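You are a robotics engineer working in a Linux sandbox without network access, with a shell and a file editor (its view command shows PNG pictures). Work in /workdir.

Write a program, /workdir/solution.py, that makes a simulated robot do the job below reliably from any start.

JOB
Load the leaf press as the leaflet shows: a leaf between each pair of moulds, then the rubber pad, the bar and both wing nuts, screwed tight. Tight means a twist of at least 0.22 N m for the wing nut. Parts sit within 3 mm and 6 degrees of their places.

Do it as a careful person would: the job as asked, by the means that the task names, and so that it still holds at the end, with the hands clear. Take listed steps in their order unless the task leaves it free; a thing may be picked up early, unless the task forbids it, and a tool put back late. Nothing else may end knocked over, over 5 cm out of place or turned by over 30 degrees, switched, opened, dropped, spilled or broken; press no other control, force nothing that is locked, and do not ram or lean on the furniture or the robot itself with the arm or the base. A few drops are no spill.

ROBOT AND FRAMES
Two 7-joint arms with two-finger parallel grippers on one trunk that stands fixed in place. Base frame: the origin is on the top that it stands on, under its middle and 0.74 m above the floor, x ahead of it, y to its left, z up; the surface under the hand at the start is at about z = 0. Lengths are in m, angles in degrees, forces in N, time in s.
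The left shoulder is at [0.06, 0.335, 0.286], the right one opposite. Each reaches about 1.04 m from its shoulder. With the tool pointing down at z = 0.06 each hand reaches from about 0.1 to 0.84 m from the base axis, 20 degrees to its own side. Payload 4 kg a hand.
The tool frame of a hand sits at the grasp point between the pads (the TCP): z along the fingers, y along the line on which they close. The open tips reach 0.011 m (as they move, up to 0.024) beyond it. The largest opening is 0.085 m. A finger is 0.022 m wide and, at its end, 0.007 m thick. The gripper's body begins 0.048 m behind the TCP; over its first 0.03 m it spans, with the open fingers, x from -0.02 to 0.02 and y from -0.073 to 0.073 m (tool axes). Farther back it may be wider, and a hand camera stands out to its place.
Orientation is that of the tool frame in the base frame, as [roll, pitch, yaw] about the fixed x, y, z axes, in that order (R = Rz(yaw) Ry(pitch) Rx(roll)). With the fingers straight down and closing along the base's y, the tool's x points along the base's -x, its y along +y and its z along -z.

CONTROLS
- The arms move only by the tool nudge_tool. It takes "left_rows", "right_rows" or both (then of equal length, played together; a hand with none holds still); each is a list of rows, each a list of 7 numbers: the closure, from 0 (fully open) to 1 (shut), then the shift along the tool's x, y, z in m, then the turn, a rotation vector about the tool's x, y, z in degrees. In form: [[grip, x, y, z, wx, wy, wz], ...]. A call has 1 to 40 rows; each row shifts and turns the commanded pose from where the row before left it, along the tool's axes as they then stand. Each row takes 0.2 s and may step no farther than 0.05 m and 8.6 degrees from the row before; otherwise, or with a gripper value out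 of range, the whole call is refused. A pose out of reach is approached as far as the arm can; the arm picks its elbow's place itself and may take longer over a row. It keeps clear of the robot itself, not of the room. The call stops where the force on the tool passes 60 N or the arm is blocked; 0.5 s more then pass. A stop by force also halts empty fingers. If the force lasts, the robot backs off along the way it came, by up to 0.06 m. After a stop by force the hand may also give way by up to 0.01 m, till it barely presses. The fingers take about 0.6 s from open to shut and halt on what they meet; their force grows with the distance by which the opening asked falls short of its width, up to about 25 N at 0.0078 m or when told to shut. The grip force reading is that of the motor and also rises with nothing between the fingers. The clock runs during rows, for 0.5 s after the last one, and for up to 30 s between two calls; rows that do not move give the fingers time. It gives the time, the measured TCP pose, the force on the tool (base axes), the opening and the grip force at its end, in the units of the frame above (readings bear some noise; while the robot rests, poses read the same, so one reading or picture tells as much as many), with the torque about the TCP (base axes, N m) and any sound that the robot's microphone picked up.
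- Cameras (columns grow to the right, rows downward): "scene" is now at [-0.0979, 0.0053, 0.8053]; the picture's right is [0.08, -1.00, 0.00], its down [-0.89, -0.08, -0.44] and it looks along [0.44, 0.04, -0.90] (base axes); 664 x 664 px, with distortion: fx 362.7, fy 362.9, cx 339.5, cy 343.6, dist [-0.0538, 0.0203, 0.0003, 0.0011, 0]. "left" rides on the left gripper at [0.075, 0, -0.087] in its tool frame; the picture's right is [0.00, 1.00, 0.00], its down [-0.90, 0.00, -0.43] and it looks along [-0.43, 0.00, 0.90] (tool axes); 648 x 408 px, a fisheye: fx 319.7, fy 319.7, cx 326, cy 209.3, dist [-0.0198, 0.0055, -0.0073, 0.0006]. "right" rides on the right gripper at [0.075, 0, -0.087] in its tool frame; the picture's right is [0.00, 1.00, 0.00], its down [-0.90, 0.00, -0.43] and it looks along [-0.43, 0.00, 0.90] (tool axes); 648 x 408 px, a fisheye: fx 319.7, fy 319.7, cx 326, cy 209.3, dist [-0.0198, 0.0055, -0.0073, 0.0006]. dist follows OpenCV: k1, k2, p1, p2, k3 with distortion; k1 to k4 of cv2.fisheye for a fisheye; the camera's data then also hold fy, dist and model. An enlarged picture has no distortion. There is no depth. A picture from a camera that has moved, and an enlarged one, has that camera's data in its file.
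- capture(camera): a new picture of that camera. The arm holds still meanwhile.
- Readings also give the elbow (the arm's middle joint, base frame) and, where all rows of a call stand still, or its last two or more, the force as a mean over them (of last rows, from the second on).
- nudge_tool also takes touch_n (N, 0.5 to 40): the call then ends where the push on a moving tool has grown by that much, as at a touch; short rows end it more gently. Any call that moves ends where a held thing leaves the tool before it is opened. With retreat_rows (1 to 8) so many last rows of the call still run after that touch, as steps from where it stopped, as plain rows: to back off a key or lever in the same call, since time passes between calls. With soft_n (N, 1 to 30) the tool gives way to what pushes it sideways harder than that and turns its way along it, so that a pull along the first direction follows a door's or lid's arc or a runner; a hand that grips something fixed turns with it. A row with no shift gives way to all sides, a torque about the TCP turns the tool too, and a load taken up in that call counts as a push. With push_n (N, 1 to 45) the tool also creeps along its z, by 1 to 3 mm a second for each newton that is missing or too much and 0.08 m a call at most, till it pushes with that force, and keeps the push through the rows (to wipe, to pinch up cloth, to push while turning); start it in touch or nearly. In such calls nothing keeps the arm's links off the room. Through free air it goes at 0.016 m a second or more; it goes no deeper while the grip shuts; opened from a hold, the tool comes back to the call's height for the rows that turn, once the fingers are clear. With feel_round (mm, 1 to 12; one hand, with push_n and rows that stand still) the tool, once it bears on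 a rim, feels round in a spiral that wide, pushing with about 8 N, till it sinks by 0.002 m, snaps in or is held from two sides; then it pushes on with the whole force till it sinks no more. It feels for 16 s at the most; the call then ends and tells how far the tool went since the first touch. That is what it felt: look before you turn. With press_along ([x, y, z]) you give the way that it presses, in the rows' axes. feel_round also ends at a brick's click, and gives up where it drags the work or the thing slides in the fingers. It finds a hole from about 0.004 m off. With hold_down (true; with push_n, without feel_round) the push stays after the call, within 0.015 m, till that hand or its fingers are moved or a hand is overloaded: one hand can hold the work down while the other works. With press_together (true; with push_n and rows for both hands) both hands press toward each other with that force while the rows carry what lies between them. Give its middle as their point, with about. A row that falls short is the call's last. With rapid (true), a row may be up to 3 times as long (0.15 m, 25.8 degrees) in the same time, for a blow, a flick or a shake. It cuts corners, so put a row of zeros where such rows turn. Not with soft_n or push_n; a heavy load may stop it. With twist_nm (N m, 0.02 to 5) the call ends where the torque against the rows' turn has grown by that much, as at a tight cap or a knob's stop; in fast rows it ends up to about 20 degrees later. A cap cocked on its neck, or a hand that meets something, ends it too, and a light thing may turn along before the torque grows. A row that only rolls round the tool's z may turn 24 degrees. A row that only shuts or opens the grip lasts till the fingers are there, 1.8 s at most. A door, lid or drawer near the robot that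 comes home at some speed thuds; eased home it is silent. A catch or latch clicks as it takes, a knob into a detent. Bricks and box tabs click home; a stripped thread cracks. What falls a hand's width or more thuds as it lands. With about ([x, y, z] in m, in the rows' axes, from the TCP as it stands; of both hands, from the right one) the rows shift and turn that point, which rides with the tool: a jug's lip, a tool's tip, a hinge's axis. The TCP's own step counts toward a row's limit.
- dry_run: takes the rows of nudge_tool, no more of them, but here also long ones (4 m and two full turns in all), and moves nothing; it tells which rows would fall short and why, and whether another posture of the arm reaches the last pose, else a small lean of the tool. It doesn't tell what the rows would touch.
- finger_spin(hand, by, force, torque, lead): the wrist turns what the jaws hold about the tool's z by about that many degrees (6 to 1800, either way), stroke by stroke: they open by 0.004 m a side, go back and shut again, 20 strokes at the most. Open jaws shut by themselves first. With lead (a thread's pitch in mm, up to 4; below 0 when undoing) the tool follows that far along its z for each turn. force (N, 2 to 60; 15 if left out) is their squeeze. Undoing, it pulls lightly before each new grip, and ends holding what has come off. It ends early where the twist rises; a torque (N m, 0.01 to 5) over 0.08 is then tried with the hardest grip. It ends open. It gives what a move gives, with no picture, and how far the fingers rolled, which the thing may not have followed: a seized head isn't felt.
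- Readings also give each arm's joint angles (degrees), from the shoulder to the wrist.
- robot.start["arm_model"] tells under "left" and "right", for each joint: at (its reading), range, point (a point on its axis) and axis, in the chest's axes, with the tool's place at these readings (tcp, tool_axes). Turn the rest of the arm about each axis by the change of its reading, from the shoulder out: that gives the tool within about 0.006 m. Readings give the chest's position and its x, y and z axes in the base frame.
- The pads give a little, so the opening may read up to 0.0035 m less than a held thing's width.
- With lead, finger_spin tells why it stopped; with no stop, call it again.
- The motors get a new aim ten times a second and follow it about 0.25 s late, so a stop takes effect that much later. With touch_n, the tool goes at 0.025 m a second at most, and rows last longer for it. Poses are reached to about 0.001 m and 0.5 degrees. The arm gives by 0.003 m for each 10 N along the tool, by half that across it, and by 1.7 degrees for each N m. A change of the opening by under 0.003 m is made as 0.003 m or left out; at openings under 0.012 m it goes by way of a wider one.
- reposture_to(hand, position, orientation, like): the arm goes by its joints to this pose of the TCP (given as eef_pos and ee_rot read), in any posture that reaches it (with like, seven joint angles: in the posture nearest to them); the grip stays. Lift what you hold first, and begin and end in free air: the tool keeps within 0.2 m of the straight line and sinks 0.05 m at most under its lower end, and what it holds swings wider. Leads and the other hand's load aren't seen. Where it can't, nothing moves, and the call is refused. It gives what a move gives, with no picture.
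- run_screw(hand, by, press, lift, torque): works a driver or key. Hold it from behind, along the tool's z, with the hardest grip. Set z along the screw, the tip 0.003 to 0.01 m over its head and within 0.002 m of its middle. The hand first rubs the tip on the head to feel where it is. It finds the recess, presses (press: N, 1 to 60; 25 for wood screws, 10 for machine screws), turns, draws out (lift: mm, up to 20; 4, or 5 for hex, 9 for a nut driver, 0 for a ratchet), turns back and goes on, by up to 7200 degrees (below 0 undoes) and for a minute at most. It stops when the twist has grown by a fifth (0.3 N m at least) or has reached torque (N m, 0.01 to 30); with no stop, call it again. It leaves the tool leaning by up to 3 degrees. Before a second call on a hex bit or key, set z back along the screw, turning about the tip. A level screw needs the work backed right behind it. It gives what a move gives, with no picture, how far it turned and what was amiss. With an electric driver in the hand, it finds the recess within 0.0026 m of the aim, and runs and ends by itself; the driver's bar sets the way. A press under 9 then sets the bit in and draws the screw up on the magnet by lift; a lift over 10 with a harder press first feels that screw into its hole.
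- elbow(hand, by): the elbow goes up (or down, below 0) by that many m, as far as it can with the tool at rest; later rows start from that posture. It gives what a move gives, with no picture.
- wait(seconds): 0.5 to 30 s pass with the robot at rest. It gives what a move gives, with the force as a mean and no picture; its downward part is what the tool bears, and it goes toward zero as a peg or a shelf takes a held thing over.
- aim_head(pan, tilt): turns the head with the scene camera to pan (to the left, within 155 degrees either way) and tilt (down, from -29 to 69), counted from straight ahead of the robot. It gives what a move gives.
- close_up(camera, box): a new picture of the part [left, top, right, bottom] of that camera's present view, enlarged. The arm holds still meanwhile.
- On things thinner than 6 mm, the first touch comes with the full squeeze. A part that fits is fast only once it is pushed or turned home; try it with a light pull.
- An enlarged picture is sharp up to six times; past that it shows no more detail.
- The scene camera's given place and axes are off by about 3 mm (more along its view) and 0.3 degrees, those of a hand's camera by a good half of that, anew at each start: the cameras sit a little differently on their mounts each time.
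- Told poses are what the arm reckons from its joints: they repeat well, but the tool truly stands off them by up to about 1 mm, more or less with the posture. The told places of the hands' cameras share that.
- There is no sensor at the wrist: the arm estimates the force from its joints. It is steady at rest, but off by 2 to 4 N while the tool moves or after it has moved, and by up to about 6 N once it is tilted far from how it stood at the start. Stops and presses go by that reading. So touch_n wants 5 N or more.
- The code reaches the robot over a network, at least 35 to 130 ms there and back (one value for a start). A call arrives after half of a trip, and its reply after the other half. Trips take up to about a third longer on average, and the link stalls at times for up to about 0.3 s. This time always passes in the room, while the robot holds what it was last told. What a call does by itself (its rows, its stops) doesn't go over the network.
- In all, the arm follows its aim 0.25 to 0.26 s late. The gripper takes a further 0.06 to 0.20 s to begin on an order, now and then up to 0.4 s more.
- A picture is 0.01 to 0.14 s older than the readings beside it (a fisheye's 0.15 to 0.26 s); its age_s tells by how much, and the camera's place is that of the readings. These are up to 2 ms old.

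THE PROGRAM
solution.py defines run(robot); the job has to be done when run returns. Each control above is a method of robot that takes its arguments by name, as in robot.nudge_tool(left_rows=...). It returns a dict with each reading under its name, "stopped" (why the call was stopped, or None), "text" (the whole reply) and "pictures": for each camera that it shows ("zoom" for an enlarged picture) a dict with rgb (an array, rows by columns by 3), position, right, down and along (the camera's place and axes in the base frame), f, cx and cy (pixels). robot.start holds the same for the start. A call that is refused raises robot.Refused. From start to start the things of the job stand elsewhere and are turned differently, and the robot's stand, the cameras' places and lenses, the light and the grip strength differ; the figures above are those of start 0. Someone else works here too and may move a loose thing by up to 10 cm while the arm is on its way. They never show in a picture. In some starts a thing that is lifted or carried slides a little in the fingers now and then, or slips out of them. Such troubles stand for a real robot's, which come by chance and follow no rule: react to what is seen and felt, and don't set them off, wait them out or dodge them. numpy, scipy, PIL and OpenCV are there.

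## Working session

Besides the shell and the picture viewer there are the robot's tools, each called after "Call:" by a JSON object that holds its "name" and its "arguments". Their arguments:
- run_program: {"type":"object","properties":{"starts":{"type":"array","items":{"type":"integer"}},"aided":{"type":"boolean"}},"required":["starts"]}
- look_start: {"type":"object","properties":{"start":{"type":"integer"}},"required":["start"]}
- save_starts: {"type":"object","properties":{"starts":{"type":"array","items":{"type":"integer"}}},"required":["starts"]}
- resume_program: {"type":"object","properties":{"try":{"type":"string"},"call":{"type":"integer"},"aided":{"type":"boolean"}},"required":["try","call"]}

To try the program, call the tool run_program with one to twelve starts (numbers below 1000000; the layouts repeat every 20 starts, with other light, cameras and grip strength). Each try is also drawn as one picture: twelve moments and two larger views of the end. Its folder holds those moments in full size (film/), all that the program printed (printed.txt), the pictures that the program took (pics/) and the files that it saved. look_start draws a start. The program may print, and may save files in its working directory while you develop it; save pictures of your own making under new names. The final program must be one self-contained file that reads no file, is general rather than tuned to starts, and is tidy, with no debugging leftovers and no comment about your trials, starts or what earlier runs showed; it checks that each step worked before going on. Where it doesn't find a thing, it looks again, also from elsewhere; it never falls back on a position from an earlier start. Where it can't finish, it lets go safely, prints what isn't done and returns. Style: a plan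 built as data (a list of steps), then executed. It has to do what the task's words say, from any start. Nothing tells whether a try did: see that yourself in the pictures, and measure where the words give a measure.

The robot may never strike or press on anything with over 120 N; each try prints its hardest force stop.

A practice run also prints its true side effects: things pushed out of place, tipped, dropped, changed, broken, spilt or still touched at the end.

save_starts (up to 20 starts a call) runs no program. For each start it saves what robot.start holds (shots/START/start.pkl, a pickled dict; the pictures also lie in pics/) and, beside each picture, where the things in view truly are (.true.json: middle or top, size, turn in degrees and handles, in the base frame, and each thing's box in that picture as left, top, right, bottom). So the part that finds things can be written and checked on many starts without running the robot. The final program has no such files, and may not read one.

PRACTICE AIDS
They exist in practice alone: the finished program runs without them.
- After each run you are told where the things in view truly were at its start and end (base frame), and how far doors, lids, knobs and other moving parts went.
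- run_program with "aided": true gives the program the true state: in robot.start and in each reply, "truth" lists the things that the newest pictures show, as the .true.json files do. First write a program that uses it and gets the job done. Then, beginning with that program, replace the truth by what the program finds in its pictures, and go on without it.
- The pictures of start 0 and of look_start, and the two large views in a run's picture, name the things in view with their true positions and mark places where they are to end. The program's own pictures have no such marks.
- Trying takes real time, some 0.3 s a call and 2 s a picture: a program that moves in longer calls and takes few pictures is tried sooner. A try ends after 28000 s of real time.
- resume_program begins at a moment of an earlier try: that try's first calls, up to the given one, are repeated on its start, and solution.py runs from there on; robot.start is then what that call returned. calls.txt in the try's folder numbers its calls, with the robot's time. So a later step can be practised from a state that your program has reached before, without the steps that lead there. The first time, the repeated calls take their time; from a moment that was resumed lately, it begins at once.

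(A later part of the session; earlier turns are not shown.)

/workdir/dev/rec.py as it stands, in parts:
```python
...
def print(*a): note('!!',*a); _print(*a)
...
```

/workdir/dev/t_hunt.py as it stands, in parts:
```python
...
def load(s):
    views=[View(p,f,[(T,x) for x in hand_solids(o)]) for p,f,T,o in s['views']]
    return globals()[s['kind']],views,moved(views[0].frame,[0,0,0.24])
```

```bash
cd /workdir; cat dev/src/g_bench.py; cat dev/src/h_handling.py
```

```text
# ---------------------------------------------------------------- knowing the bench

NEAREST = 0.14  # closer to the robot than this, the cameras see mostly the robot itself


class Bench:
    """The robot at its bench: what lies where, and how to move and look round it."""

    def __init__(self, robot):
        self.link = Link(robot)
        self.arms = [Arm(self.link, side) for side in ("left", "right")]
        self.press = self.leaflet = self.hold = self.lost = None
        self.loose, self.placed, self.misses = [], [], []
        self.scene_error = np.zeros(3)

    def parts(self, kind):
        return [part for part in self.loose if part.kind is kind]

    def missing(self, kind):
        return kind.count - sum(part.kind is kind for part in self.placed)

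    def record(self, kind, frame):
        self.placed.append(Part(kind, frame))
        return self.placed[-1]

    def placed_at(self, kind, frame):
        return min((part for part in self.placed if part.kind is kind),
                   key=lambda part: gap_between(part.frame, frame))

    def things(self, but=None):
        """All solids that stand on the table."""
        fixed = [(self.press, solid) for solid in PRESS_SOLIDS + ROOM_SOLIDS] + [(self.leaflet, LEAFLET_SOLID)]
        return fixed + [solid for part in self.loose + self.placed if part is not but for solid in part.solids]

    def obstacles(self, but=None):
        return Obstacles(self.things(but) + [(np.eye(4), solid) for solid in (TABLE_TOP, *ROBOT_SOLIDS)])

    def has_room_for(self, part, others=()):
        """Whether a part could lie there and not be inside the press, its load or these others."""
        solids = [(self.press, solid) for solid in PRESS_SOLIDS]
        solids += [solid for other in (*self.placed, *others) for solid in other.solids]
        core = np.array([[1, 0, 1.6], [-1, 0, 1.6], [0, 1, 1.6], [0, -1, 1.6]]) * part.kind.size / 4 * MM
        return Obstacles(solids).gaps([part.frame], np.c_[core, np.zeros(4)]).min() > -1.5 * MM

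    def free_spots(self, part, count=2):
        """Clear places on the table, handy for the arms and near a part."""
        others, balls = Obstacles(self.things(but=part)), np.array([[0, 0, 0.003, part.kind.length / 2]])
        spots = [pose(x, side * y) for x in np.arange(0.3, 0.52, 0.03) for y in np.arange(0.18, 0.48, 0.03)
                 for side in (1, -1)]
        spots.sort(key=lambda spot: gap_between(spot, part.frame) + 2 * abs(spot[0, 3] - 0.38)
                   + 5 * max(0.0, 0.06 - others.gaps([spot], balls).min()))
        return spots[:count]

    def other(self, arm):
        return self.arms[arm is self.arms[0]]

    def held_by(self, arm):
        return self.hold is not None and self.hold.arm is arm

    # Moving

    def travel(self, arm, goal, alone=True):
        """Take a hand, with what it holds, to a pose in free air."""
        if alone:
            self.park(self.other(arm))
        if not self.follow_route(arm, goal) or (arm.contorted and not self.held_by(arm)):
            note("  unwinding", arm.reading("joint angles"))
            arm.get_clear()
            if self.held_by(arm):
                self.hold.check()
            arm.reposture(arm.parking)
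            if not self.follow_route(arm, goal):
                raise Trouble(f"the {arm.side} hand fell short")

    def follow_route(self, arm, goal):
        """Tells whether the hand got to its goal."""
        balls = hand_balls(round(max(arm.opening, WIDEST * (1 - arm.closure)), 3))
        if self.held_by(arm):
            balls = np.vstack([balls, part_balls(self.hold.kind, self.hold.frame)])
        if arm.move(*route(arm.reach, arm.tool, goal, self.obstacles(), balls)):
            note("  stopped:", self.link.readings["stopped"])
            raise Trouble(f"the {arm.side} hand was stopped on its way")
        arm.settle()
        return np.linalg.norm(arm.tool[:3, 3] - goal[:3, 3]) < 0.01

    def park(self, arm):
        if np.linalg.norm(arm.tool[:3, 3] - arm.parking[:3, 3]) > 0.02:
            self.travel(arm, arm.parking, alone=False)
            if abs(arm.reading("joint angles")[2]) > 10:
                arm.reposture(arm.parking)
        if arm.closure:
            arm.set_opening(WIDEST)
            arm.settle()

    # Looking

    def look_at(self, point, distance, radius=None, unlike=None):
        """A view of a point from the hand that gets there most easily, if asked from another side."""
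        obstacles = self.obstacles()
        options = [(arm, arm.viewpoint(point, distance, yaw, lean))
                   for arm in self.arms for lean in (10, -10) for yaw in range(0, 360, 30)]
        costs = [crossing(arm, point) + strain(arm, tool, obstacles, WIDEST) for arm, tool in options]
        if unlike:
            costs += 100 * np.array([gap_between(tool @ arm.mount, unlike.frame) < 0.6 * distance
                                     for arm, tool in options])
        if min(costs) == np.inf:
            raise Trouble("no hand can get there to look")
        arm, tool = options[np.argmin(costs)]
        arm.closure = 0.0
        self.travel(arm, tool)
        return arm.look(point, radius) if radius else arm.look()

    def look_over(self, part):
        return self.look_at(part.middle, 0.15 + part.kind.length / 2, 0.03 + part.kind.length / 2)

    def overview(self, box=None, hidden_by=()):
        """A view from the head, less the error that it showed for the press."""
        picture = self.link.picture("scene", box)
        return View({**picture, "position": picture["position"] - self.scene_error}, hidden_by=hidden_by)

    def get_ready(self):
        """Calibrate the cameras, measure the press and find the parts."""
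        for arm in self.arms:
            arm.reposture(arm.parking)
            if not arm.calibrate():
                arm.reposture(arm.parking @ pose(yaw=40))
                if not arm.calibrate():
                    raise Trouble(f"the {arm.side} camera does not make out the fingers")
        for pan, tilt in ((0, 62), (25, 55), (-25, 55)):
            self.link.call("aim_head", pan=pan, tilt=tilt)
            scene = self.overview()
            self.press = find_press(scene)
            self.leaflet = None if self.press is None else find_leaflet(scene, self.press)
            if self.leaflet is not None:
                break
        else:
            raise Trouble("the press and its leaflet are not to be seen")
        arm, views = self.arms[0], []
        for y in (0.095, -0.095):
            point = moved(self.press, [0, y, PLATE_TOP])
            self.travel(arm, arm.viewpoint(point, 0.21, 180 - 40 * np.sign(y)))
            views.append(arm.look(point, 0.085))
        press = measure_press(self.press, views)
        if press is None:
            raise Trouble("the press could not be measured")
        self.scene_error += (self.press - press)[:3, 3]
        self.press = press
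        self.survey()

    def survey(self):
        """Find all loose parts anew, with the arms out of the way."""
        for arm in self.arms:
            self.park(arm)
        scene = self.overview()
        leaflet = find_leaflet(scene, self.press)
        self.leaflet = self.leaflet if leaflet is None else leaflet
        screen = scene.hidden_by = [(self.leaflet, LEAFLET_SOLID)]

        def enlarge(point, radius):
            box = box_round(scene.picture, scene.project(point), radius / np.linalg.norm(point - scene.eye))
            return self.overview(box, screen)

        sides = [(arm, self.press @ pose(y=arm.outward * 0.28)) for arm in self.arms]
        zooms = [(enlarge(zone[:3, 3], 0.35), zone) for _, zone in sides]
        looks = [(arm.look(hidden_by=screen), zone) for arm, zone in sides]
        self.loose = []
        for kind in (LOWER, UPPER, LEAF, RACK, PAD, BAR):
            self.gather(kind, [(scene, self.press)] if kind in (PAD, BAR) else zooms + looks)
        self.gather_nuts(zooms, enlarge)
        for kind in (LOWER, UPPER, LEAF, RACK, PAD, BAR, NUT): note("  " + kind.name, *[fmt(p.frame) for p in self.parts(kind)]) if self.missing(kind) else 0  #dbg

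    def short_of(self, kind):
        return len(self.parts(kind)) < self.missing(kind)

    def credible(self, kind, hits, least):
        """The best of these (score, frame), leaving out where there is no room or a closer look found nothing."""
        hits = [(score - 0.15 * sum(miss.kind is kind and gap_between(miss.frame, frame) < 0.02
                                    for miss in self.misses), frame)
                for score, frame in hits if self.has_room_for(Part(kind, frame))]
        return [frame for score, frame in distinct(kind, hits) if score > least]

    def keep(self, kind, hits):
        """Add the likeliest of these (score, frame) to the loose parts, as far as any are missing."""
        known = [part for part in self.placed + self.loose if part.kind is kind]
        hits = [hit for hit in hits if all(gap_between(part.frame, hit[1]) > 0.03 for part in known)]
        self.loose += [Part(kind, frame) for frame in self.credible(kind, hits, 0.4)[:kind.count - len(known)]]

    def gather(self, kind, sightings):
        if self.missing(kind):
            self.keep(kind, [hit for view, zone in sightings for hit in find_parts(kind, view, zone, (0.3, 0.34))])

    def gather_nuts(self, sightings, enlarge):
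        known = self.things() + [(arm.tool, solid) for arm in self.arms for solid in hand_solids(arm.opening)]
        found = [(score, place) for view, zone in sightings for score, place in specks(view, zone, (0.3, 0.34), known)
                 if place[0] > NEAREST]
        for _, place in sorted(found, key=lambda speck: -speck[0])[:8]:
            if self.short_of(NUT):
                frame, support = find_nut(enlarge(place, 0.06), place)
                note("  speck", place / MM, fmt(frame), "%.2f" % support)
                self.keep(NUT, [(support, frame)] if support > 0.62 else [])

    def hunt(self, lost):
        """Look from two sides where a mould or a nut was lost, and farther out until none is missing."""
        kind = lost.kind
        for spot in around(pose(*lost.middle[:2], 0.02), 0.11):
            with suppress(Trouble):
                first = self.look_at(spot[:3, 3], 0.24, 0.12)
                views = first, self.look_at(spot[:3, 3], 0.24, 0.12, unlike=first)
                known = [part.frame for part in self.placed + self.loose if part.kind is kind]
                others = [part for part in self.loose if part.kind is not kind]
                hits = [(support, frame) for support, frame in find_strays(kind, views, spot[:3, 3], known)
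                        if self.has_room_for(Part(kind, frame), others)]
                for s, f in distinct(kind, hits): note("  hunted", fmt(f), "floor %.1f" % (Part(kind, f).floor / MM), "%.2f" % s)  #dbg
                for frame in self.credible(kind, hits, 0.62 if kind is NUT else 0.57):
                    same = [part for part in self.parts(kind) if gap_between(part.frame, frame) < 0.7 * kind.width]
                    if same or self.short_of(kind):
                        self.loose = [as_found(kind, frame, views)] + [part for part in self.loose if part not in same]
            if not self.short_of(kind):
                break

    def search(self, kind):
        """The loose parts of a kind; if none is known, the hands look round the table for one."""
        lookouts = [pose(x, side * y) for y in (0.2, 0.42, 0.0) for x in (0.22, 0.44) for side in (1, -1)][:-1]
        for zone in lookouts:
            if self.parts(kind):
                break
            with suppress(Trouble):
                view = self.look_at(zone[:3, 3], 0.34)
                view.hidden_by.append((self.leaflet, LEAFLET_SOLID))
                if kind is NUT:
                    self.gather_nuts([(view, zone)], lambda point, radius: self.look_at(point, 0.2, radius))
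                else:
                    self.gather(kind, [(view, zone)])
        if not self.parts(kind):
            raise Trouble(f"no {kind.name} is to be found")
        return self.parts(kind)
# ---------------------------------------------------------------- taking and putting down

SPREADS = (3 * MM, 7 * MM, 13 * MM)  # how far round its last known place a part is looked for
SEATED = 1.6 * MM  # a hand that stops higher than this over its goal has met something


@dataclass(eq=False)
class Hold:
    """A part in a hand. Its frame is in the tool's axes; `origin` is where it was taken from."""
    arm: Arm
    kind: Kind
    frame: np.ndarray
    grip: Grip
    origin: np.ndarray

    @property
    def part(self):
        return Part(self.kind, self.arm.tool @ self.frame)

    @property
    def firm(self):
        return self.arm.opening > 0.55 * self.grip.width and self.arm.reading("grip_force") > 8

    @property
    def square(self):
        return self.firm and abs(self.arm.opening - self.grip.width) < 4.5 * MM

    @property
    def shape(self):
        """The rubber pad gives in the grip, all along its length."""
        if self.kind is PAD:
            return Shape([block(PAD.size[0], self.arm.opening / MM, PAD.size[2])], floor=PAD.size[2] - 1)
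        return self.kind.shape

    def tool_for(self, place):
        return place @ inverse(self.frame)

    def check(self):
        if not self.square:
            note("  opening", self.arm.opening, self.arm.reading("grip_force"))
            raise Trouble(f"the {self.kind.name} is not held as it should be")

    def slides(self):
        """Where the part may have slid to in the fingers, the likeliest first."""
        pivot = self.arm.tool @ pose(z=tip_reach(self.grip.width) - 5 * MM)
        steps = np.array([0, 3, -3, 6, -6, 10, -10]) * MM
        slides = sorted(itertools.product(steps, repeat=3), key=np.linalg.norm)[:98]
        return [pivot @ pose(x=x, z=z, pitch=np.degrees(2 * dip / self.kind.length)) @ inverse(pivot) @ self.part.frame
                for x, z, dip in slides]

    def measure(self, view):
        """See how the part sits in the fingers now."""
        self.check()
        swivel = np.vstack([LEVEL, [0, 0, 0, *self.arm.tool[:3, 1]]])
        frame, support = best_fit(self.shape, self.slides(), [view], swivel, 2.5 * MM)
        level, level_support = fit(self.shape, self.part.frame, [view], LEVEL, 2.5 * MM)
        note("  in hand", fmt(inverse(self.part.frame) @ frame), turn_between(self.part.frame, frame), "%.2f" % support, fmt(inverse(self.part.frame) @ level), "%.2f" % level_support)
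        if support < 0.5:
            raise Trouble(f"the {self.kind.name} cannot be made out in the fingers")
        self.frame = inverse(self.arm.tool) @ (level if level_support > support - 0.03 else frame)


def choose(bench, parts, places):
    """The cheapest way to bring one of the parts to one of the places, or None."""
    transfers = [best_transfer(bench.arms, part, places, bench.obstacles(but=part)) for part in parts]
    return min(filter(None, transfers), key=lambda transfer: transfer.cost, default=None)


def sight(bench, part, view, spreads):
    """Correct a loose part's frame by a view from close by."""
    starts = around(part.frame, *spreads)
    if spreads:
        starts[:0] = [fit(part.shape, part.frame, [view], FLAT, reach * MM, 0.002)[0] for reach in (10, 20)]
    frame, support = best_fit(part.shape, starts, [view], FLAT, 3 * MM)
    note("  sighted", fmt(inverse(part.frame) @ frame), "%.2f" % support)
    if support < 0.6:
        bench.misses.append(part)
        raise Trouble(f"the {part.kind.name} is no longer where it was")
    slid = by_holes(part.kind, frame, view) if spreads and part.kind in (PAD, BAR) else None
    part.frame = frame if slid is None else slid
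    if spreads and not part.astray and right_way_up(part.kind, frame, [view]) is not frame:
        bench.lost = part
        raise Trouble(f"the {part.kind.name} lies upside down")


def inspect(bench, part):
    """Look at a loose part from close by, to see how it lies."""
    view = bench.look_over(part)
    if part.kind is NUT:
        part.frame = find_nut(view, part.middle, part.floor if part.astray else 0.0)[0]
    sight(bench, part, view, () if part.kind is NUT else SPREADS)
    return part


def take(bench, transfer):
    """Pick a part up, looking on the way that it is still there."""
    arm, part, grip = transfer.arm, transfer.part, transfer.grip
    note(" ", arm.side, "grip %.0f lean %.0f cost %.1f" % (grip.width / MM, tilt_of(transfer.pick @ DOWN), transfer.cost), fmt(part.frame))
    small = part.kind.length < 0.1

    def look():
        return arm.look(part.middle, part.kind.length / 2 + 0.03) if small else arm.look()

    arm.closure = 1 - grip.opening / WIDEST
    bench.travel(arm, raised(transfer.pick, 0.06 if small else 0.12))
    sight(bench, part, look(), SPREADS)
    across = transfer.pick[:3, 1]
    arm.steer(pose(*0.025 * unit([0, 0, 1] - across[2] * across)) @ transfer.pick)
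    arm.move(transfer.pick, pace=0.004, touch_n=8)
    if height_over(arm.tool, transfer.pick) > 2.5 * MM:
        raise Trouble(f"the fingers met something on the way to the {part.kind.name}")
    arm.settle()
    if not part.astray:
        sight(bench, part, look(), ())
    if gap_between(arm.tool, transfer.pick) > 3 * MM:
        raise Trouble(f"the {part.kind.name} has been moved")
    arm.set_opening(grip.width - 0.012)
    hold = bench.hold = Hold(arm, part.kind, inverse(arm.tool) @ part.frame, grip, part.frame)
    hold.frame[1, 3] = inverse(grip.tool)[1, 3]
    bench.loose.remove(part)
    hold.check()
    arm.rise(0.035)
    hold.check()
    return hold


def let_go(bench):
    hold, bench.hold = bench.hold, None
    hold.arm.set_opening(hold.arm.opening + hold.grip.leeway)
    hold.arm.rise(0.06)


def put_down(bench, place):
    """Set the held part on the table, by touch."""
    hold = bench.hold
    goal = hold.tool_for(place)
    bench.travel(hold.arm, raised(goal, 0.035))
    hold.arm.steer(raised(goal, 0.02))
    hold.check()
    hold.arm.move(raised(goal, 0 if hold.kind is LEAF else -3 * MM), pace=2 * MM, touch_n=7)
    note("  put down", (hold.arm.tool - goal)[:3, 3] / MM)
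    part = Part(hold.kind, place)
    let_go(bench)
    bench.loose.append(part)
    return part


def touch_down(bench, part, spots, opening, depth, leans=(0,)):
    """Set the finger tips down at the first of the spots on a part; they are to reach the others, too."""
    obstacles = bench.obstacles(but=part)
    arm, touch, cost = min(
        ((arm, touch, crossing(arm, part.middle) + abs(lean) / 20
          + sum(strain(arm, raised(spot @ touch, 4 * MM), obstacles, opening) for spot in spots))
         for arm in bench.arms for lean in leans for touch, _ in either_way(slanted(lean, opening, 0.0))),
        key=lambda option: option[2])
    if cost == np.inf:
        raise Trouble(f"no finger can get at the {part.kind.name}")
    arm.closure = 1 - opening / WIDEST
    bench.travel(arm, raised(spots[0] @ touch, 0.04))
    arm.steer(raised(spots[0] @ touch, 7 * MM))
    arm.move(raised(spots[0] @ touch, -depth), pace=MM, touch_n=6)
    return arm


def stroke(bench, part, start, end, leans=(0,)):
    """Slide the shut finger tips over a part from one spot to another, with a light push."""
    arm = touch_down(bench, part, [start, end], 0.0, 4 * MM, leans)
    arm.press_down(5, arm.still(3) + arm.rows_through([end @ inverse(start) @ arm.tool], 1.5 * MM) + arm.still(2))
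    for height in (0.005, 0.055):
        arm.rise(height)


def tip_onto_wings(bench, nut):
    """Press both wings of a rocked nut down, as a grip on uneven wings would roll it over."""
    spot = beyond_wings(nut, 28 * MM)
    arm = touch_down(bench, nut, [raised(spot, 14 * MM)], 25 * MM, 8.5 * MM)
    note("  tipped", fmt(arm.tool), arm.reading("ft_force"))
    arm.rise(0.04)
    return inspect(bench, nut)


def turned_every_way(spots, attitude, cost=0.0):
    return [(spot @ pose(yaw=yaw) @ attitude, cost) for spot in spots for yaw in range(0, 360, 30)]


def either_way(frame):
    return [(frame @ pose(yaw=flip), 0.0) for flip in (0, 180)]


def handier(bench, part, places):
    """A transfer that lays a part down where it can be taken to one of the places with ease."""
    obstacles = bench.obstacles(but=part)
    attitude = pose(yaw=-yaw_of(part.frame)) @ pose(*-part.frame[:2, 3]) @ part.frame
    onward = [best_transfer(bench.arms, Part(part.kind, spot), places, obstacles)
              for spot, _ in turned_every_way(bench.free_spots(part, 1), attitude)]
    return choose(bench, [part], [(leg.part.frame, leg.cost) for leg in onward if leg and leg.cost < AWKWARD])


def fetch(bench, parts, places):
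    """Pick up one of the parts; returns the hold and that of the places which suits the grip.

    If no grip serves well at both ends, a part is first laid down again more handily.
    """
    transfer = choose(bench, parts, places)
    if not transfer or transfer.cost > AWKWARD:
        shift = next(filter(None, (handier(bench, part, places) for part in parts)), None)
        if shift and (not transfer or shift.cost < transfer.cost):
            take(bench, shift)
            transfer = choose(bench, [inspect(bench, put_down(bench, shift.place))], places)
    if not transfer:
        raise Trouble(f"no {parts[0].kind.name} lies where it can be gripped")
    return take(bench, transfer), transfer.place


def present(bench, place, height):
    """Bring the held part over a place and measure it there; returns the view."""
    hold = bench.hold
    bench.travel(hold.arm, raised(hold.tool_for(place), height))
    view = hold.arm.look(raised(place, 0.6 * height)[:3, 3], hold.kind.length / 2 + 0.04)
    hold.measure(view)
    view.hidden_by += hold.part.solids
    return view


def sink(arm, goal, force=10):
    """Go down toward a pose by touch."""
    arm.move(raised(goal, -3 * MM), pace=1.5 * MM, touch_n=force - 1)
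    note("  lowered", bool(arm.link.readings["stopped"]), (arm.tool - goal)[:3, 3] / MM, arm.reading("ft_force"))


def feel_in(arm, goal, force=10):
    """Feel for the way in, unless the hand is down at the pose; tells whether it gets there."""
    if height_over(arm.tool, goal) > SEATED:
        arm.press_down(force, arm.still(2), feel_round=4)
        note("  felt", arm.link.readings["stopped"], (arm.tool - goal)[:3, 3] / MM, arm.reading("ft_force"))
    return height_over(arm.tool, goal) < SEATED + 0.6 * MM


def clear_hands(bench):
    """Put back what is still held, or right down if it is held badly, and park both hands."""
    hold = bench.hold
    if hold and not hold.square:
        if hold.firm:
            hold.arm.move(raised(hold.arm.tool, -hold.part.floor), pace=3 * MM, touch_n=6)
        bench.lost, bench.hold = hold.part, None
    for arm in bench.arms:
        if not bench.held_by(arm):
            arm.set_opening(min(arm.opening + 4 * MM, WIDEST))
        arm.rise(max(0.16 - arm.tool[2, 3], 0.0))
    if bench.hold:
        put_down(bench, hold.origin)
    if bench.leaflet is not None:
        for arm in bench.arms:
            bench.park(arm)


def righting(bench, mould):
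    """A transfer that lays a stray mould face up, or else so that further ones can; or None."""
    kind, obstacles, spots = mould.kind, bench.obstacles(but=mould), bench.free_spots(mould)
    places = turned_every_way(spots, np.eye(4))
    for roll in (90, 165 if kind is LOWER else 180):
        if transfer := choose(bench, [mould], places):
            return transfer
        onward = [best_transfer(bench.arms, Part(kind, spot, astray=True), places, obstacles)
                  for spot, _ in turned_every_way(spots, kind.resting(roll))]
        places = [(frame, leg.cost) for leg in onward if leg for frame, _ in either_way(leg.part.frame)]
    return choose(bench, [mould], places)


def retrieve(bench):
    """Find the part that was lost. A mould that lies astray is laid on the table, face up."""
    kind = bench.lost.kind
    if abs(moved(inverse(bench.press), bench.lost.middle)[1]) < 0.19:
        for part in bench.placed:
            part.unchecked = True
    for _ in range(5):
        bench.hunt(bench.lost)
        strays = [part for part in bench.parts(kind) if part.astray]
        if kind is NUT or not strays:
            return
        transfer = righting(bench, strays[0])
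        if not transfer:
            raise Trouble(f"the stray {kind.name} lies where it cannot be gripped")
        take(bench, transfer)
        bench.lost = put_down(bench, transfer.place)
        bench.lost.astray = bench.lost.fallen
    raise Trouble(f"the {kind.name} does not stay face up")


def recover(bench):
    """After trouble: free the hands, take stock anew and fetch back what was lost."""
    clear_hands(bench)
    if bench.leaflet is not None:
        bench.survey()
        if bench.lost and bench.lost.kind in (LOWER, UPPER, NUT) and bench.missing(bench.lost.kind):
            retrieve(bench)
```

```bash
cd /workdir; cat dev/src/i_steps.py dev/src/j_plan.py; ls dev; ls /tmp/t_*.py 2>/dev/null
```

```text
# ---------------------------------------------------------------- loading the press

def insert(bench, place, free, aim=lambda view: np.eye(4)):
    """Lower the held part into its place, which begins to bind `free` above it, and let go.

    `aim` corrects the place by a view of it. Returns the corrected place.
    """
    hold, arm = bench.hold, bench.hold.arm
    for _ in range(3):
        target = aim(present(bench, place, free + 0.04)) @ place
        goal = hold.tool_for(target)
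        if not arm.move(raised(goal, free + 4 * MM), pace=5 * MM, touch_n=10):
            arm.steer(raised(goal, free + 3 * MM))
            sink(arm, goal)
        if height_over(arm.tool, goal) > SEATED:  # it may have slid in the fingers
            hold.measure(arm.look(hold.part.middle, hold.kind.length / 2 + 0.04))
            goal = hold.tool_for(target)
        in_line = gap_between(arm.tool, goal) < 3 * MM and np.linalg.norm(turn_between(arm.tool, goal)) < 6
        if in_line and height_over(arm.tool, goal) < free + 2 * MM and feel_in(arm, goal):
            hold.check()
            let_go(bench)
            return target
        arm.rise(0.03)
    bench.lost = hold.part
    raise Trouble(f"the {hold.kind.name} does not go into its place")


def seated(kind, place, view):
    """The frame of a part if a view shows it sitting in its place, else None."""
    freedom, farthest = (FREE[[0, 1, 2, 3, 5]], 6 * MM) if kind in (PAD, BAR) else (FREE, 2.6 * MM)
    frame, support = best_fit(kind.shape, around(place, 1.5 * MM, 4 * MM), [view], freedom)
    error = inverse(place) @ frame
    corner = moved(error, np.c_[rectangle(kind.length, kind.width), np.zeros(4)])[:, 2].max()
    note("  placed", fmt(error), "corner %.1f" % (corner / MM), "%.2f" % support)
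    sits = gap_between(place, frame) < farthest and abs(yaw_of(error)) < 5
    flat = -4 * MM < corner < (2.7 if kind is LOWER else 4.5) * MM
    return frame if support > 0.55 and sits and flat else None


def confirm(bench, kind, place, view):
    """Check by eye that a part sits in its place, looking again if in doubt, and record it."""
    frame = seated(kind, place, view)
    if frame is None:
        frame = seated(kind, place, bench.look_over(Part(kind, place)))
    if frame is None:
        bench.lost = Part(kind, place)
        raise Trouble(f"the {kind.name} does not sit in its place")
    return bench.record(kind, pose(*frame[:2, 3], place[2, 3], yaw_of(frame)))


def aim_at(mould):
    """A function that tells from a view how far a lower mould stands from where it is expected."""
    def aim(view):
        frame, support = fit(LOWER.shape, mould.frame, [view], FLAT, 2.5 * MM)
        note("  mould", fmt(inverse(mould.frame) @ frame), "%.2f" % support)
        return frame @ inverse(mould.frame) if support > 0.6 else np.eye(4)
    return aim


def seat_lower_mould(bench, seat):
    hold, place = fetch(bench, bench.search(LOWER), either_way(bench.press @ pose(y=seat, z=PLATE_TOP)))
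    insert(bench, place, 4 * MM)
    return confirm(bench, LOWER, place, hold.arm.look(place[:3, 3], 0.075))


def leaf_on(mould, view):
    """The frames of a mould's pocket and of the leaf that lies on the mould, or None for that."""
    pocket = raised(aim_at(mould)(view) @ mould.frame, LOWER.height - POCKET_DEPTH)
    found = [frame for _, frame in find_parts(LEAF, view, pocket, 0.035, rest=0.0)]
    frame, support = best_fit(LEAF.shape, found + around(pocket, 3 * MM), [view.greens()], FLAT)
    note("  leaf", fmt(inverse(pocket) @ frame), "%.2f" % support)
    return pocket, frame if support > 0.55 else None


def centre_leaf(bench, mould, view):
    """See how the leaf lies on a mould and bring it into the pocket; returns its frame.

    A side that rests on the rim is swept in by its edge. Otherwise the finger tips drag the
    leaf along, aiming past the middle because the arm lags under friction.
    """
    for attempt in range(5):
        pocket, frame = leaf_on(mould, view)
        if frame is None:
            raise Trouble("the leaf is not on its mould")
        along, across = (inverse(pocket) @ frame)[:2, 3]
        turn = wrapped(yaw_of(frame) - yaw_of(pocket), 180)
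        if abs(across) > (1.9 if attempt else 1.3) * MM:
            start, end = (pocket @ pose(y=np.sign(across) * (LEAF.width / 2 + FINGER_END + off), z=POCKET_DEPTH)
                          for off in (min(abs(across), 4.2 * MM) + 0.5 * MM, -3 * MM))
            stroke(bench, mould, start, end, (0, 45, -45))
        elif abs(along) > 1.8 * MM or abs(turn) > 4:
            start = pose(*frame[:3, 3], yaw=yaw_of(pocket) + turn) @ pose(z=LEAF.height)
            stroke(bench, mould, start, pocket @ pose(-along / 2, 0, LEAF.height))
        else:
            mould.unchecked = False
            return frame
        view = bench.look_at(mould.middle, 0.18, 0.06)
    raise Trouble("the leaf does not stay in its pocket")


def lay_leaf(bench, seat):
    """The fingers reach under the leaf, so it is let go just over the mould.

    Next to a stud the hand rolls away from it, and aims uphill of the pocket.
    """
    mould = bench.placed_at(LOWER, bench.press @ pose(y=seat))
    if mould.unchecked:
        view = bench.look_at(mould.middle, 0.18, 0.06)
        if leaf_on(mould, view)[1] is not None:
            return bench.record(LEAF, centre_leaf(bench, mould, view))
    places = [(frame @ pose(y=roll * 0.1 * MM, z=(18.5 + 0.28 * abs(roll)) * MM, roll=roll), abs(roll) / 10)
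              for frame, _ in either_way(mould.frame) for roll in (0, 4, -4, 7, -7)]
    hold, place = fetch(bench, bench.search(LEAF), places)
    mould.unchecked = True
    arm, correction = hold.arm, aim_at(mould)(present(bench, place, 0.04))
    goal = hold.tool_for(correction @ place)
    arm.move(raised(goal, 0.006), pace=0.015)
    if not arm.move(goal, pace=1.5 * MM, touch_n=6):
        arm.steer(goal)
    note("  lowered", (arm.tool - goal)[:3, 3] / MM, arm.reading("ft_force"))
    hold.check()
    let_go(bench)
    return bench.record(LEAF, centre_leaf(bench, mould, arm.look(mould.middle, 0.06)))


def cap_with_upper_mould(bench, seat):
    mould = bench.placed_at(LOWER, bench.press @ pose(y=seat))
    if mould.unchecked:
        centre_leaf(bench, mould, bench.look_at(mould.middle, 0.18, 0.06))
    hold, place = fetch(bench, bench.search(UPPER), either_way(raised(mould.frame, LOWER.height)))
    place = insert(bench, place, 8 * MM, aim_at(mould))
    return confirm(bench, UPPER, place, hold.arm.look(place[:3, 3], 0.075))


def watch_stud(bench, helper):
    """Post the free hand beside the stud on its side; returns the stud's top as that hand sees it."""
    stud = bench.press @ pose(y=helper.outward * STUD_Y[0], z=STUD_TOP)
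    bench.travel(helper, helper.viewpoint(moved(stud, [0.1, 0, 0.17]), 0, 90 * helper.outward, 15), alone=False)
    view = helper.look(stud[:3, 3], 0.07, bench.hold.part.solids)
    seen, support = best_fit(STUD, [stud @ pose(y=y * MM) for y in (0, 1.5, -1.5)], [view], FREE[[1]])
    note("  stud", (seen - stud)[:3, 3] / MM, "%.2f" % support)
    return seen if support > 0.55 else stud


def line_up(hold, helper, stud):
    """See how a strip sits in the fingers. Only the other hand can see where it ends."""
    hold.arm.settle()
    hold.measure(hold.arm.look())
    frame = by_holes(hold.kind, hold.part.frame, helper.look(stud[:3, 3], 0.07))
    if frame is None:
        raise Trouble(f"the hole in the {hold.kind.name} is not to be seen")
    hold.frame = inverse(hold.arm.tool) @ frame


def wiggle_on(hold, over, radius):
    """Circle the held strip on the tops of the studs; tells whether both holes have gone over them."""
    arm, start = hold.arm, hold.tool_for(over)
    arm.steer(raised(start, 4 * MM), span=STUD_Y[0])
    shares = np.linspace(0.25, 1, 24)
    spiral = np.tile(circle(radius, corners=6), (4, 1)) * shares[:, None]
    arm.move(*[pose(*shift, -6 * MM * share) @ start for shift, share in zip(spiral, shares)], pace=4 * MM, touch_n=15)
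    note("  wiggled", bool(arm.link.readings["stopped"]), (arm.tool - start)[:3, 3] / MM, arm.reading("ft_force"))
    arm.move(raised(start, -12 * MM), pace=2 * MM, touch_n=12)
    arm.settle()
    hold.measure(arm.look())
    note("  ends", (moved(hold.part.frame, [[y, 0, 0] for y in STUD_Y])[:, 2] - STUD_TOP) / MM, arm.reading("ft_force"))
    return moved(hold.part.frame, [[y, 0, 0] for y in STUD_Y])[:, 2].max() < STUD_TOP - 5 * MM


def thread_strip(bench, kind, height):
    """Lay the pad or the bar over both studs. If it is not on the table, it may lie on the press already."""
    seat = bench.press @ pose(z=height, yaw=90)
    if not bench.parts(kind):
        view = bench.look_over(Part(kind, seat))
        hits = find_parts(kind, view, raised(bench.press, height), (0.12, 0.24))
        bench.keep(kind, [hit for hit in hits if gap_between(hit[1], seat) < 0.045])
        if bench.parts(kind) and seated(kind, seat, view) is not None:
            bench.loose.remove(bench.parts(kind)[0])
            return bench.record(kind, seat)
    hold, place = fetch(bench, bench.search(kind), either_way(seat))
    arm, helper = hold.arm, bench.other(hold.arm)
    over = raised(place, STUD_TOP - height)
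    bench.travel(arm, raised(hold.tool_for(over), 0.03))
    stud = watch_stud(bench, helper)
    over = pose(*(stud @ pose(y=-helper.outward * STUD_Y[0]) - over)[:2, 3]) @ over
    for radius in np.array([2, 2.7, 3.4, 4]) * MM:
        arm.move(raised(hold.tool_for(over), 0.01), pace=5 * MM)
        line_up(hold, helper, stud)
        if wiggle_on(hold, over, radius):
            goal = raised(arm.tool, height - hold.part.frame[2, 3])
            for force in (14, 18, 24):
                sink(arm, goal, force)
                if feel_in(arm, goal, force):
                    let_go(bench)
                    return confirm(bench, kind, place, arm.look())
            hold.measure(arm.look())
    raise Trouble(f"the {kind.name} does not go down over both studs")


# ---------------------------------------------------------------- the wing nuts

def stand_up(bench, nut):
    """Set a fallen nut down upright, or so nearly that it rights itself."""
    if nut.rocked and tip_onto_wings(bench, nut).rocked:
        raise Trouble("the wing nut does not lie evenly")
    spots = bench.free_spots(nut)
    places = [place for tilt in (0, 15, 28) for place in turned_every_way(spots, NUT.resting(tilt), tilt / 20)]
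    nut = inspect(bench, put_down(bench, fetch(bench, [nut], places)[1]))
    if nut.fallen:
        raise Trouble("the wing nut does not stay standing")
    return nut


def set_nut(bench, stud):
    place = bench.press @ pose(y=stud, z=THREAD_START)
    nut = inspect(bench, min(bench.search(NUT), key=lambda part: part.fallen))
    if gap_between(nut.frame, place) < 3 * MM and not nut.fallen:
        bench.loose.remove(nut)
        return bench.record(NUT, pose(*nut.frame[:2, 3], THREAD_START, yaw_of(nut.frame)))
    if nut.fallen:
        nut = stand_up(bench, nut)
    _, place = fetch(bench, [nut], turned_every_way([place], np.eye(4)))
    return bench.record(NUT, insert(bench, place, STUD_TOP - THREAD_START))


class Winder:
    """A hand that turns a nut on its stud by half turns, taking a fresh grip for each."""
    OPEN, SHUT = 0.05, 0.005
    TIGHT = 0.5  # N m: over twice the twist asked for, as the reading is noisy
    CAUGHT = THREAD_START - 2.5 * MM  # a nut that is seen lower than this is on the thread
    PRIED = HUB_WIDTH + 3 * MM  # about that twist also forces the shut fingers this far apart

    def __init__(self, bench, stud):
        self.bench, self.idle_torques = bench, []
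        self.nut = bench.placed_at(NUT, bench.press @ pose(y=stud))
        self.axis = bench.press @ pose(y=stud, z=NUT_SEAT + 5.5 * MM + tip_reach(HUB_WIDTH)) @ DOWN
        self.arm = arm = min(bench.arms, key=lambda arm: crossing(arm, self.axis[:3, 3])
                             + strain(arm, self.at(0, arm), bench.obstacles(but=self.nut), self.OPEN))
        arm.closure = 1 - self.OPEN / WIDEST
        bench.travel(arm, raised(self.at(self.twist), 0.045))
        self.sight()
        self.axis[:2, 3] = self.nut.frame[:2, 3]
        arm.steer(raised(self.at(self.twist), 0.03))
        arm.move(self.at(self.twist), pace=0.004, touch_n=10)
        if height_over(arm.tool, self.axis) > 2.5 * MM:
            raise Trouble("the fingers met something on the way to the wing nut")

    def at(self, twist, arm=None):
        reach = (arm or self.arm).reach
        return reach.tool([*reach.stance(self.axis)[:5], twist])

    @property
    def twist(self):
        """The wrist's twist at which the fingers meet the flats of the hub."""
        return wrapped(self.arm.reach.stance(self.nut.frame @ pose(yaw=HUB_TURN) @ DOWN)[5] + 45, 180) - 45

    def sight(self):
        """See how high the nut stands on its stud and which way its wings point."""
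        view, known = self.arm.look(self.nut.middle, 0.04), self.nut.frame
        starts = [pose(*self.axis[:2, 3], height, yaw_of(known) + yaw)
                  for height in (known[2, 3], *np.linspace(NUT_SEAT, THREAD_START, 3))
                  for yaw in sorted(range(-84, 96, 12), key=abs)]
        frame, support = fit(NUT.shape, best_fit(NUT.shape, starts, [view])[0], [view], stiffness=0.002)
        note("  nut on stud", fmt(frame), fmt(inverse(self.nut.frame) @ frame), "%.2f" % support)
        if support < 0.55 or gap_between(frame, self.axis) > 3 * MM:
            self.bench.placed.remove(self.nut)
            self.bench.lost = self.nut
            raise Trouble("the wing nut is not on its stud")
        self.nut.frame = frame
        if frame[2, 3] > self.CAUGHT:
            frame[2, 3] = THREAD_START

    def grip(self):
        """Go back with open fingers and take hold of the hub; returns how far the wrist can turn."""
        arm, twist = self.arm, self.twist
        arm.set_opening(self.OPEN)
        if arm.play(arm.roll(twist - arm.reach.stance(arm.tool)[5])):
            raise Trouble("the fingers caught on the wing nut")
        arm.steer(self.at(twist))
        self.idle_torques.append(arm.reading("torque")[2])
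        arm.set_opening(self.SHUT)
        if not HUB_WIDTH - 3 * MM < arm.opening < HUB_WIDTH + 9 * MM:
            raise Trouble("the fingers do not close on the nut's hub")
        return 90 - twist

    def turn(self, angle, pace=12, **options):
        """Turn clockwise, following the thread down; tells whether the nut resists hard."""
        arm, before = self.arm, self.arm.reach.stance(self.arm.tool)[5]
        stopped = arm.play(arm.roll(angle, pace, THREAD_PITCH * angle / 360), **options)
        turned = arm.reach.stance(arm.tool)[5] - before
        note("  turned %.0f" % turned, bool(stopped), fmt(arm.tool), arm.reading("ft_force"), "%.2f" % (arm.reading("torque")[2] - np.median(self.idle_torques)), arm.opening)
        height = max(self.nut.frame[2, 3] - THREAD_PITCH * turned / 360, NUT_SEAT)
        self.nut.frame = pose(*self.axis[:2, 3], height, yaw_of(arm.tool @ DOWN) - HUB_TURN)
        return bool(stopped) or self.loaded

    @property
    def loaded(self):
        twist = self.arm.reading("torque")[2] - np.median(self.idle_torques)
        return twist > self.TIGHT or self.arm.opening > self.PRIED

    def withstands(self):
        """Lean on the nut a degree or so at a time; tells whether it bears the twist at rest."""
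        for _ in range(8):
            if self.loaded:
                self.arm.settle()
                if self.loaded:
                    return True
            self.turn(1.3)
        return False

    def leave(self):
        self.arm.set_opening(self.OPEN)
        self.arm.rise(0.045)
        self.sight()


def run_nut_down(bench, stud):
    """Catch the thread and run the nut down to just over the bar, so that the bar stays level."""
    winder = Winder(bench, stud)
    while winder.nut.frame[2, 3] > NUT_SEAT + 2 * MM:
        catching = winder.nut.frame[2, 3] > THREAD_START - THREAD_PITCH
        if winder.turn(winder.grip(), twist_nm=winder.TIGHT, **({"push_n": 5} if catching else {})):
            break
    winder.leave()
    if winder.nut.frame[2, 3] > winder.CAUGHT:
        raise Trouble("the wing nut does not run on the thread")
    return winder.nut


def tighten_nut(bench, stud):
    """Turn until the nut withstands the twist, and again from a fresh grip."""
    winder, proofs = Winder(bench, stud), 0
    for _ in range(20):
        angle = winder.grip() - 20
        count = int(angle / 40) + 1
        resists = any(winder.turn(angle / count, 8, twist_nm=winder.TIGHT) for _ in range(count))
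        proofs = proofs + 1 if resists and winder.withstands() else 0
        if proofs == 2:
            break
    else:
        raise Trouble("the wing nut does not come tight")
    winder.leave()
    if winder.nut.frame[2, 3] > NUT_SEAT + 3.5 * MM:
        raise Trouble("the wing nut has stuck above the bar")
    return winder.nut
# ---------------------------------------------------------------- the plan

@dataclass(frozen=True)
class Step:
    """Its action returns the part that it has put in place, if any."""
    name: str
    action: object
    arguments: tuple = ()


SEATS = list(enumerate(SEAT_Y, 1))
STUD_SIDES = list(zip(("left", "right"), STUD_Y))
PLAN = [
    Step("look over the bench", Bench.get_ready),
    *[Step(f"seat lower mould {n}", seat_lower_mould, (y,)) for n, y in SEATS],
    *[Step(f"lay leaf {n}", lay_leaf, (y,)) for n, y in SEATS],
    *[Step(f"put on upper mould {n}", cap_with_upper_mould, (y,)) for n, y in SEATS],
    Step("put on the rubber pad", thread_strip, (PAD, PAD_SEAT)),
    Step("put on the bar", thread_strip, (BAR, BAR_SEAT)),
    *[Step(f"{verb} the {side} wing nut", action, (y,)) for side, y in STUD_SIDES
      for verb, action in (("put on", set_nut), ("run down", run_nut_down))],
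    *[Step(f"tighten the {side} wing nut", tighten_nut, (y,)) for side, y in STUD_SIDES],
    Step("make sure that the left wing nut is still tight", tighten_nut, STUD_Y[:1]),
]
ATTEMPTS = 9


def pending(bench, results):
    """The steps that are not done, or whose part has since left its place."""
    return [step for step in PLAN if step not in results or results[step] not in (None, *bench.placed)]


def execute(bench, results, failures):
    """Work through the plan, taking stock anew after any trouble."""
    attempts, troubled = Counter(), False
    while steps := pending(bench, results):
        step = steps[0]
        if attempts[step] == ATTEMPTS:
            break
        try:
            if troubled:
                recover(bench)
            else:
                note(step.name)
                results[step] = step.action(bench, *step.arguments)
                save(bench)  #dbg
            troubled = False
        except failures as trouble:
            print(f"{step.name}: {trouble}")
            attempts[step] += 1
            troubled = True


def run(robot):
    bench, results = Bench(robot), {}
    failures = (Trouble, robot.Refused, ValueError)  # a fit to a useless picture may fail numerically
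    execute(bench, results, failures)
    for _ in range(3):
        try:
            clear_hands(bench)
            break
        except failures as trouble:
            print(f"clearing the hands: {trouble}")
    undone = [step.name for step in pending(bench, results)]
    print("Not done: " + "; ".join(undone) if undone else "The press is loaded and both wing nuts are tight.")
build.sh
calls.py
cam0.py
dbg.py
e1.py
e2.py
e3.py
ed.py
hunts.pkl
lib0.py
lint.py
mont.py
press.pkl
rec.py
resume.py
src
stats.py
sum.py
t_hunt.py
t_scene.py
v.py
x1.py
x10.py
x11.py
x12.py
x13.py
x14.py
x15.py
x16.py
x17.py
x18.py
x2.py
x3.py
x4.py
x5.py
x6.py
x7.py
x8.py
x9.py
xlib.py
```

```bash
cd /workdir; cat dev/t_scene.py; cat dev/t_hunt.py; python3 -c "
import pickle
d=pickle.load(open('dev/press.pkl','rb')); print(type(d), len(d)); print(list(d)[:40] if isinstance(d,dict) else d[0])"
```

```text
exec(open('/workdir/dev/dbg.py').read())
NAME={LOWER:'lower mould',UPPER:'upper mould',LEAF:'leaf blank',PAD:'rubber pad',BAR:'press bar'}
ims=[]; tints={}
for s in STARTS:
    vs,tr=hand_views(s,['scene','scene_l','scene_r','nut']); t0=time.time()
    full,L,R=[v for v,_,_ in vs[:3]]
    press=find_press(full); lf=find_leaflet(full,press); out=[]; items=[(LEAFLET_FACE,lf@LEAFLET_LEAN)] if lf is not None else []
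    known=[(press,x) for x in PRESS_SOLIDS[:2]+STUDS]+([(lf,LEAFLET_SOLID)] if lf is not None else [])
    for kind,v,zone,half in ((LOWER,L,press@pose(y=0.3),0.3),(LEAF,L,press@pose(y=0.3),0.3),(UPPER,R,press@pose(y=-0.3),0.3),(PAD,full,press,(0.33,0.45)),(BAR,full,press,(0.33,0.45)),(RACK,full,press@pose(y=0.2),0.35)):
        fs=find_parts(kind,v,zone,half); e=[]
        for F in fs:
            items.append((kind.face,F)); known+=Part(kind,F).solids
            if kind in NAME:
                t=nearest(tr,NAME[kind],F[:3,3]); e.append('%.0f/%.0f'%(np.hypot(*(F[:2,3]-t['centre'][:2]))*1000,abs(wrapped(yaw_of(F)-t['yaw']-(90 if kind.count>1 else 0),180))))
        out.append(kind.name[:3]+str(len(fs))+':'+','.join(e))
    sp=specks(R,press@pose(y=-0.3),0.32,known)
    out.append('specks '+','.join('%.0f'%(np.hypot(*(p[:2]-nearest(tr,'wing nut',p)['centre'][:2]))*1000) for p in sp))
    t1=time.time()
    for (v,T,l),t in zip(vs[3:],[t for t in tr if t['name']=='wing nut']):
        F,sup=find_nut(v,np.array(t['centre'])+0.005); out.append('N%d/%d %.2f'%(tilt_of(F),t['tilt'],sup))
    print(s,' '.join(out),'%.1fs %.1fs'%(t1-t0,time.time()-t1))
    ims.append(draw(full,items)[130:480,130:550])
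mont(ims,4)
exec(open('/workdir/dev/dbg.py').read())
S=pickle.load(open('/workdir/dev/hunts.pkl','rb'))
def load(s):
    views=[View(p,f,[(T,x) for x in hand_solids(o)]) for p,f,T,o in s['views']]
    return globals()[s['kind']],views,moved(views[0].frame,[0,0,0.24])
<class 'dict'> 20
[0, 1, 2, 3, 4, 5, 6, 7, 8, 9, 10, 11, 12, 13, 14, 15, 16, 17, 18, 19]
```

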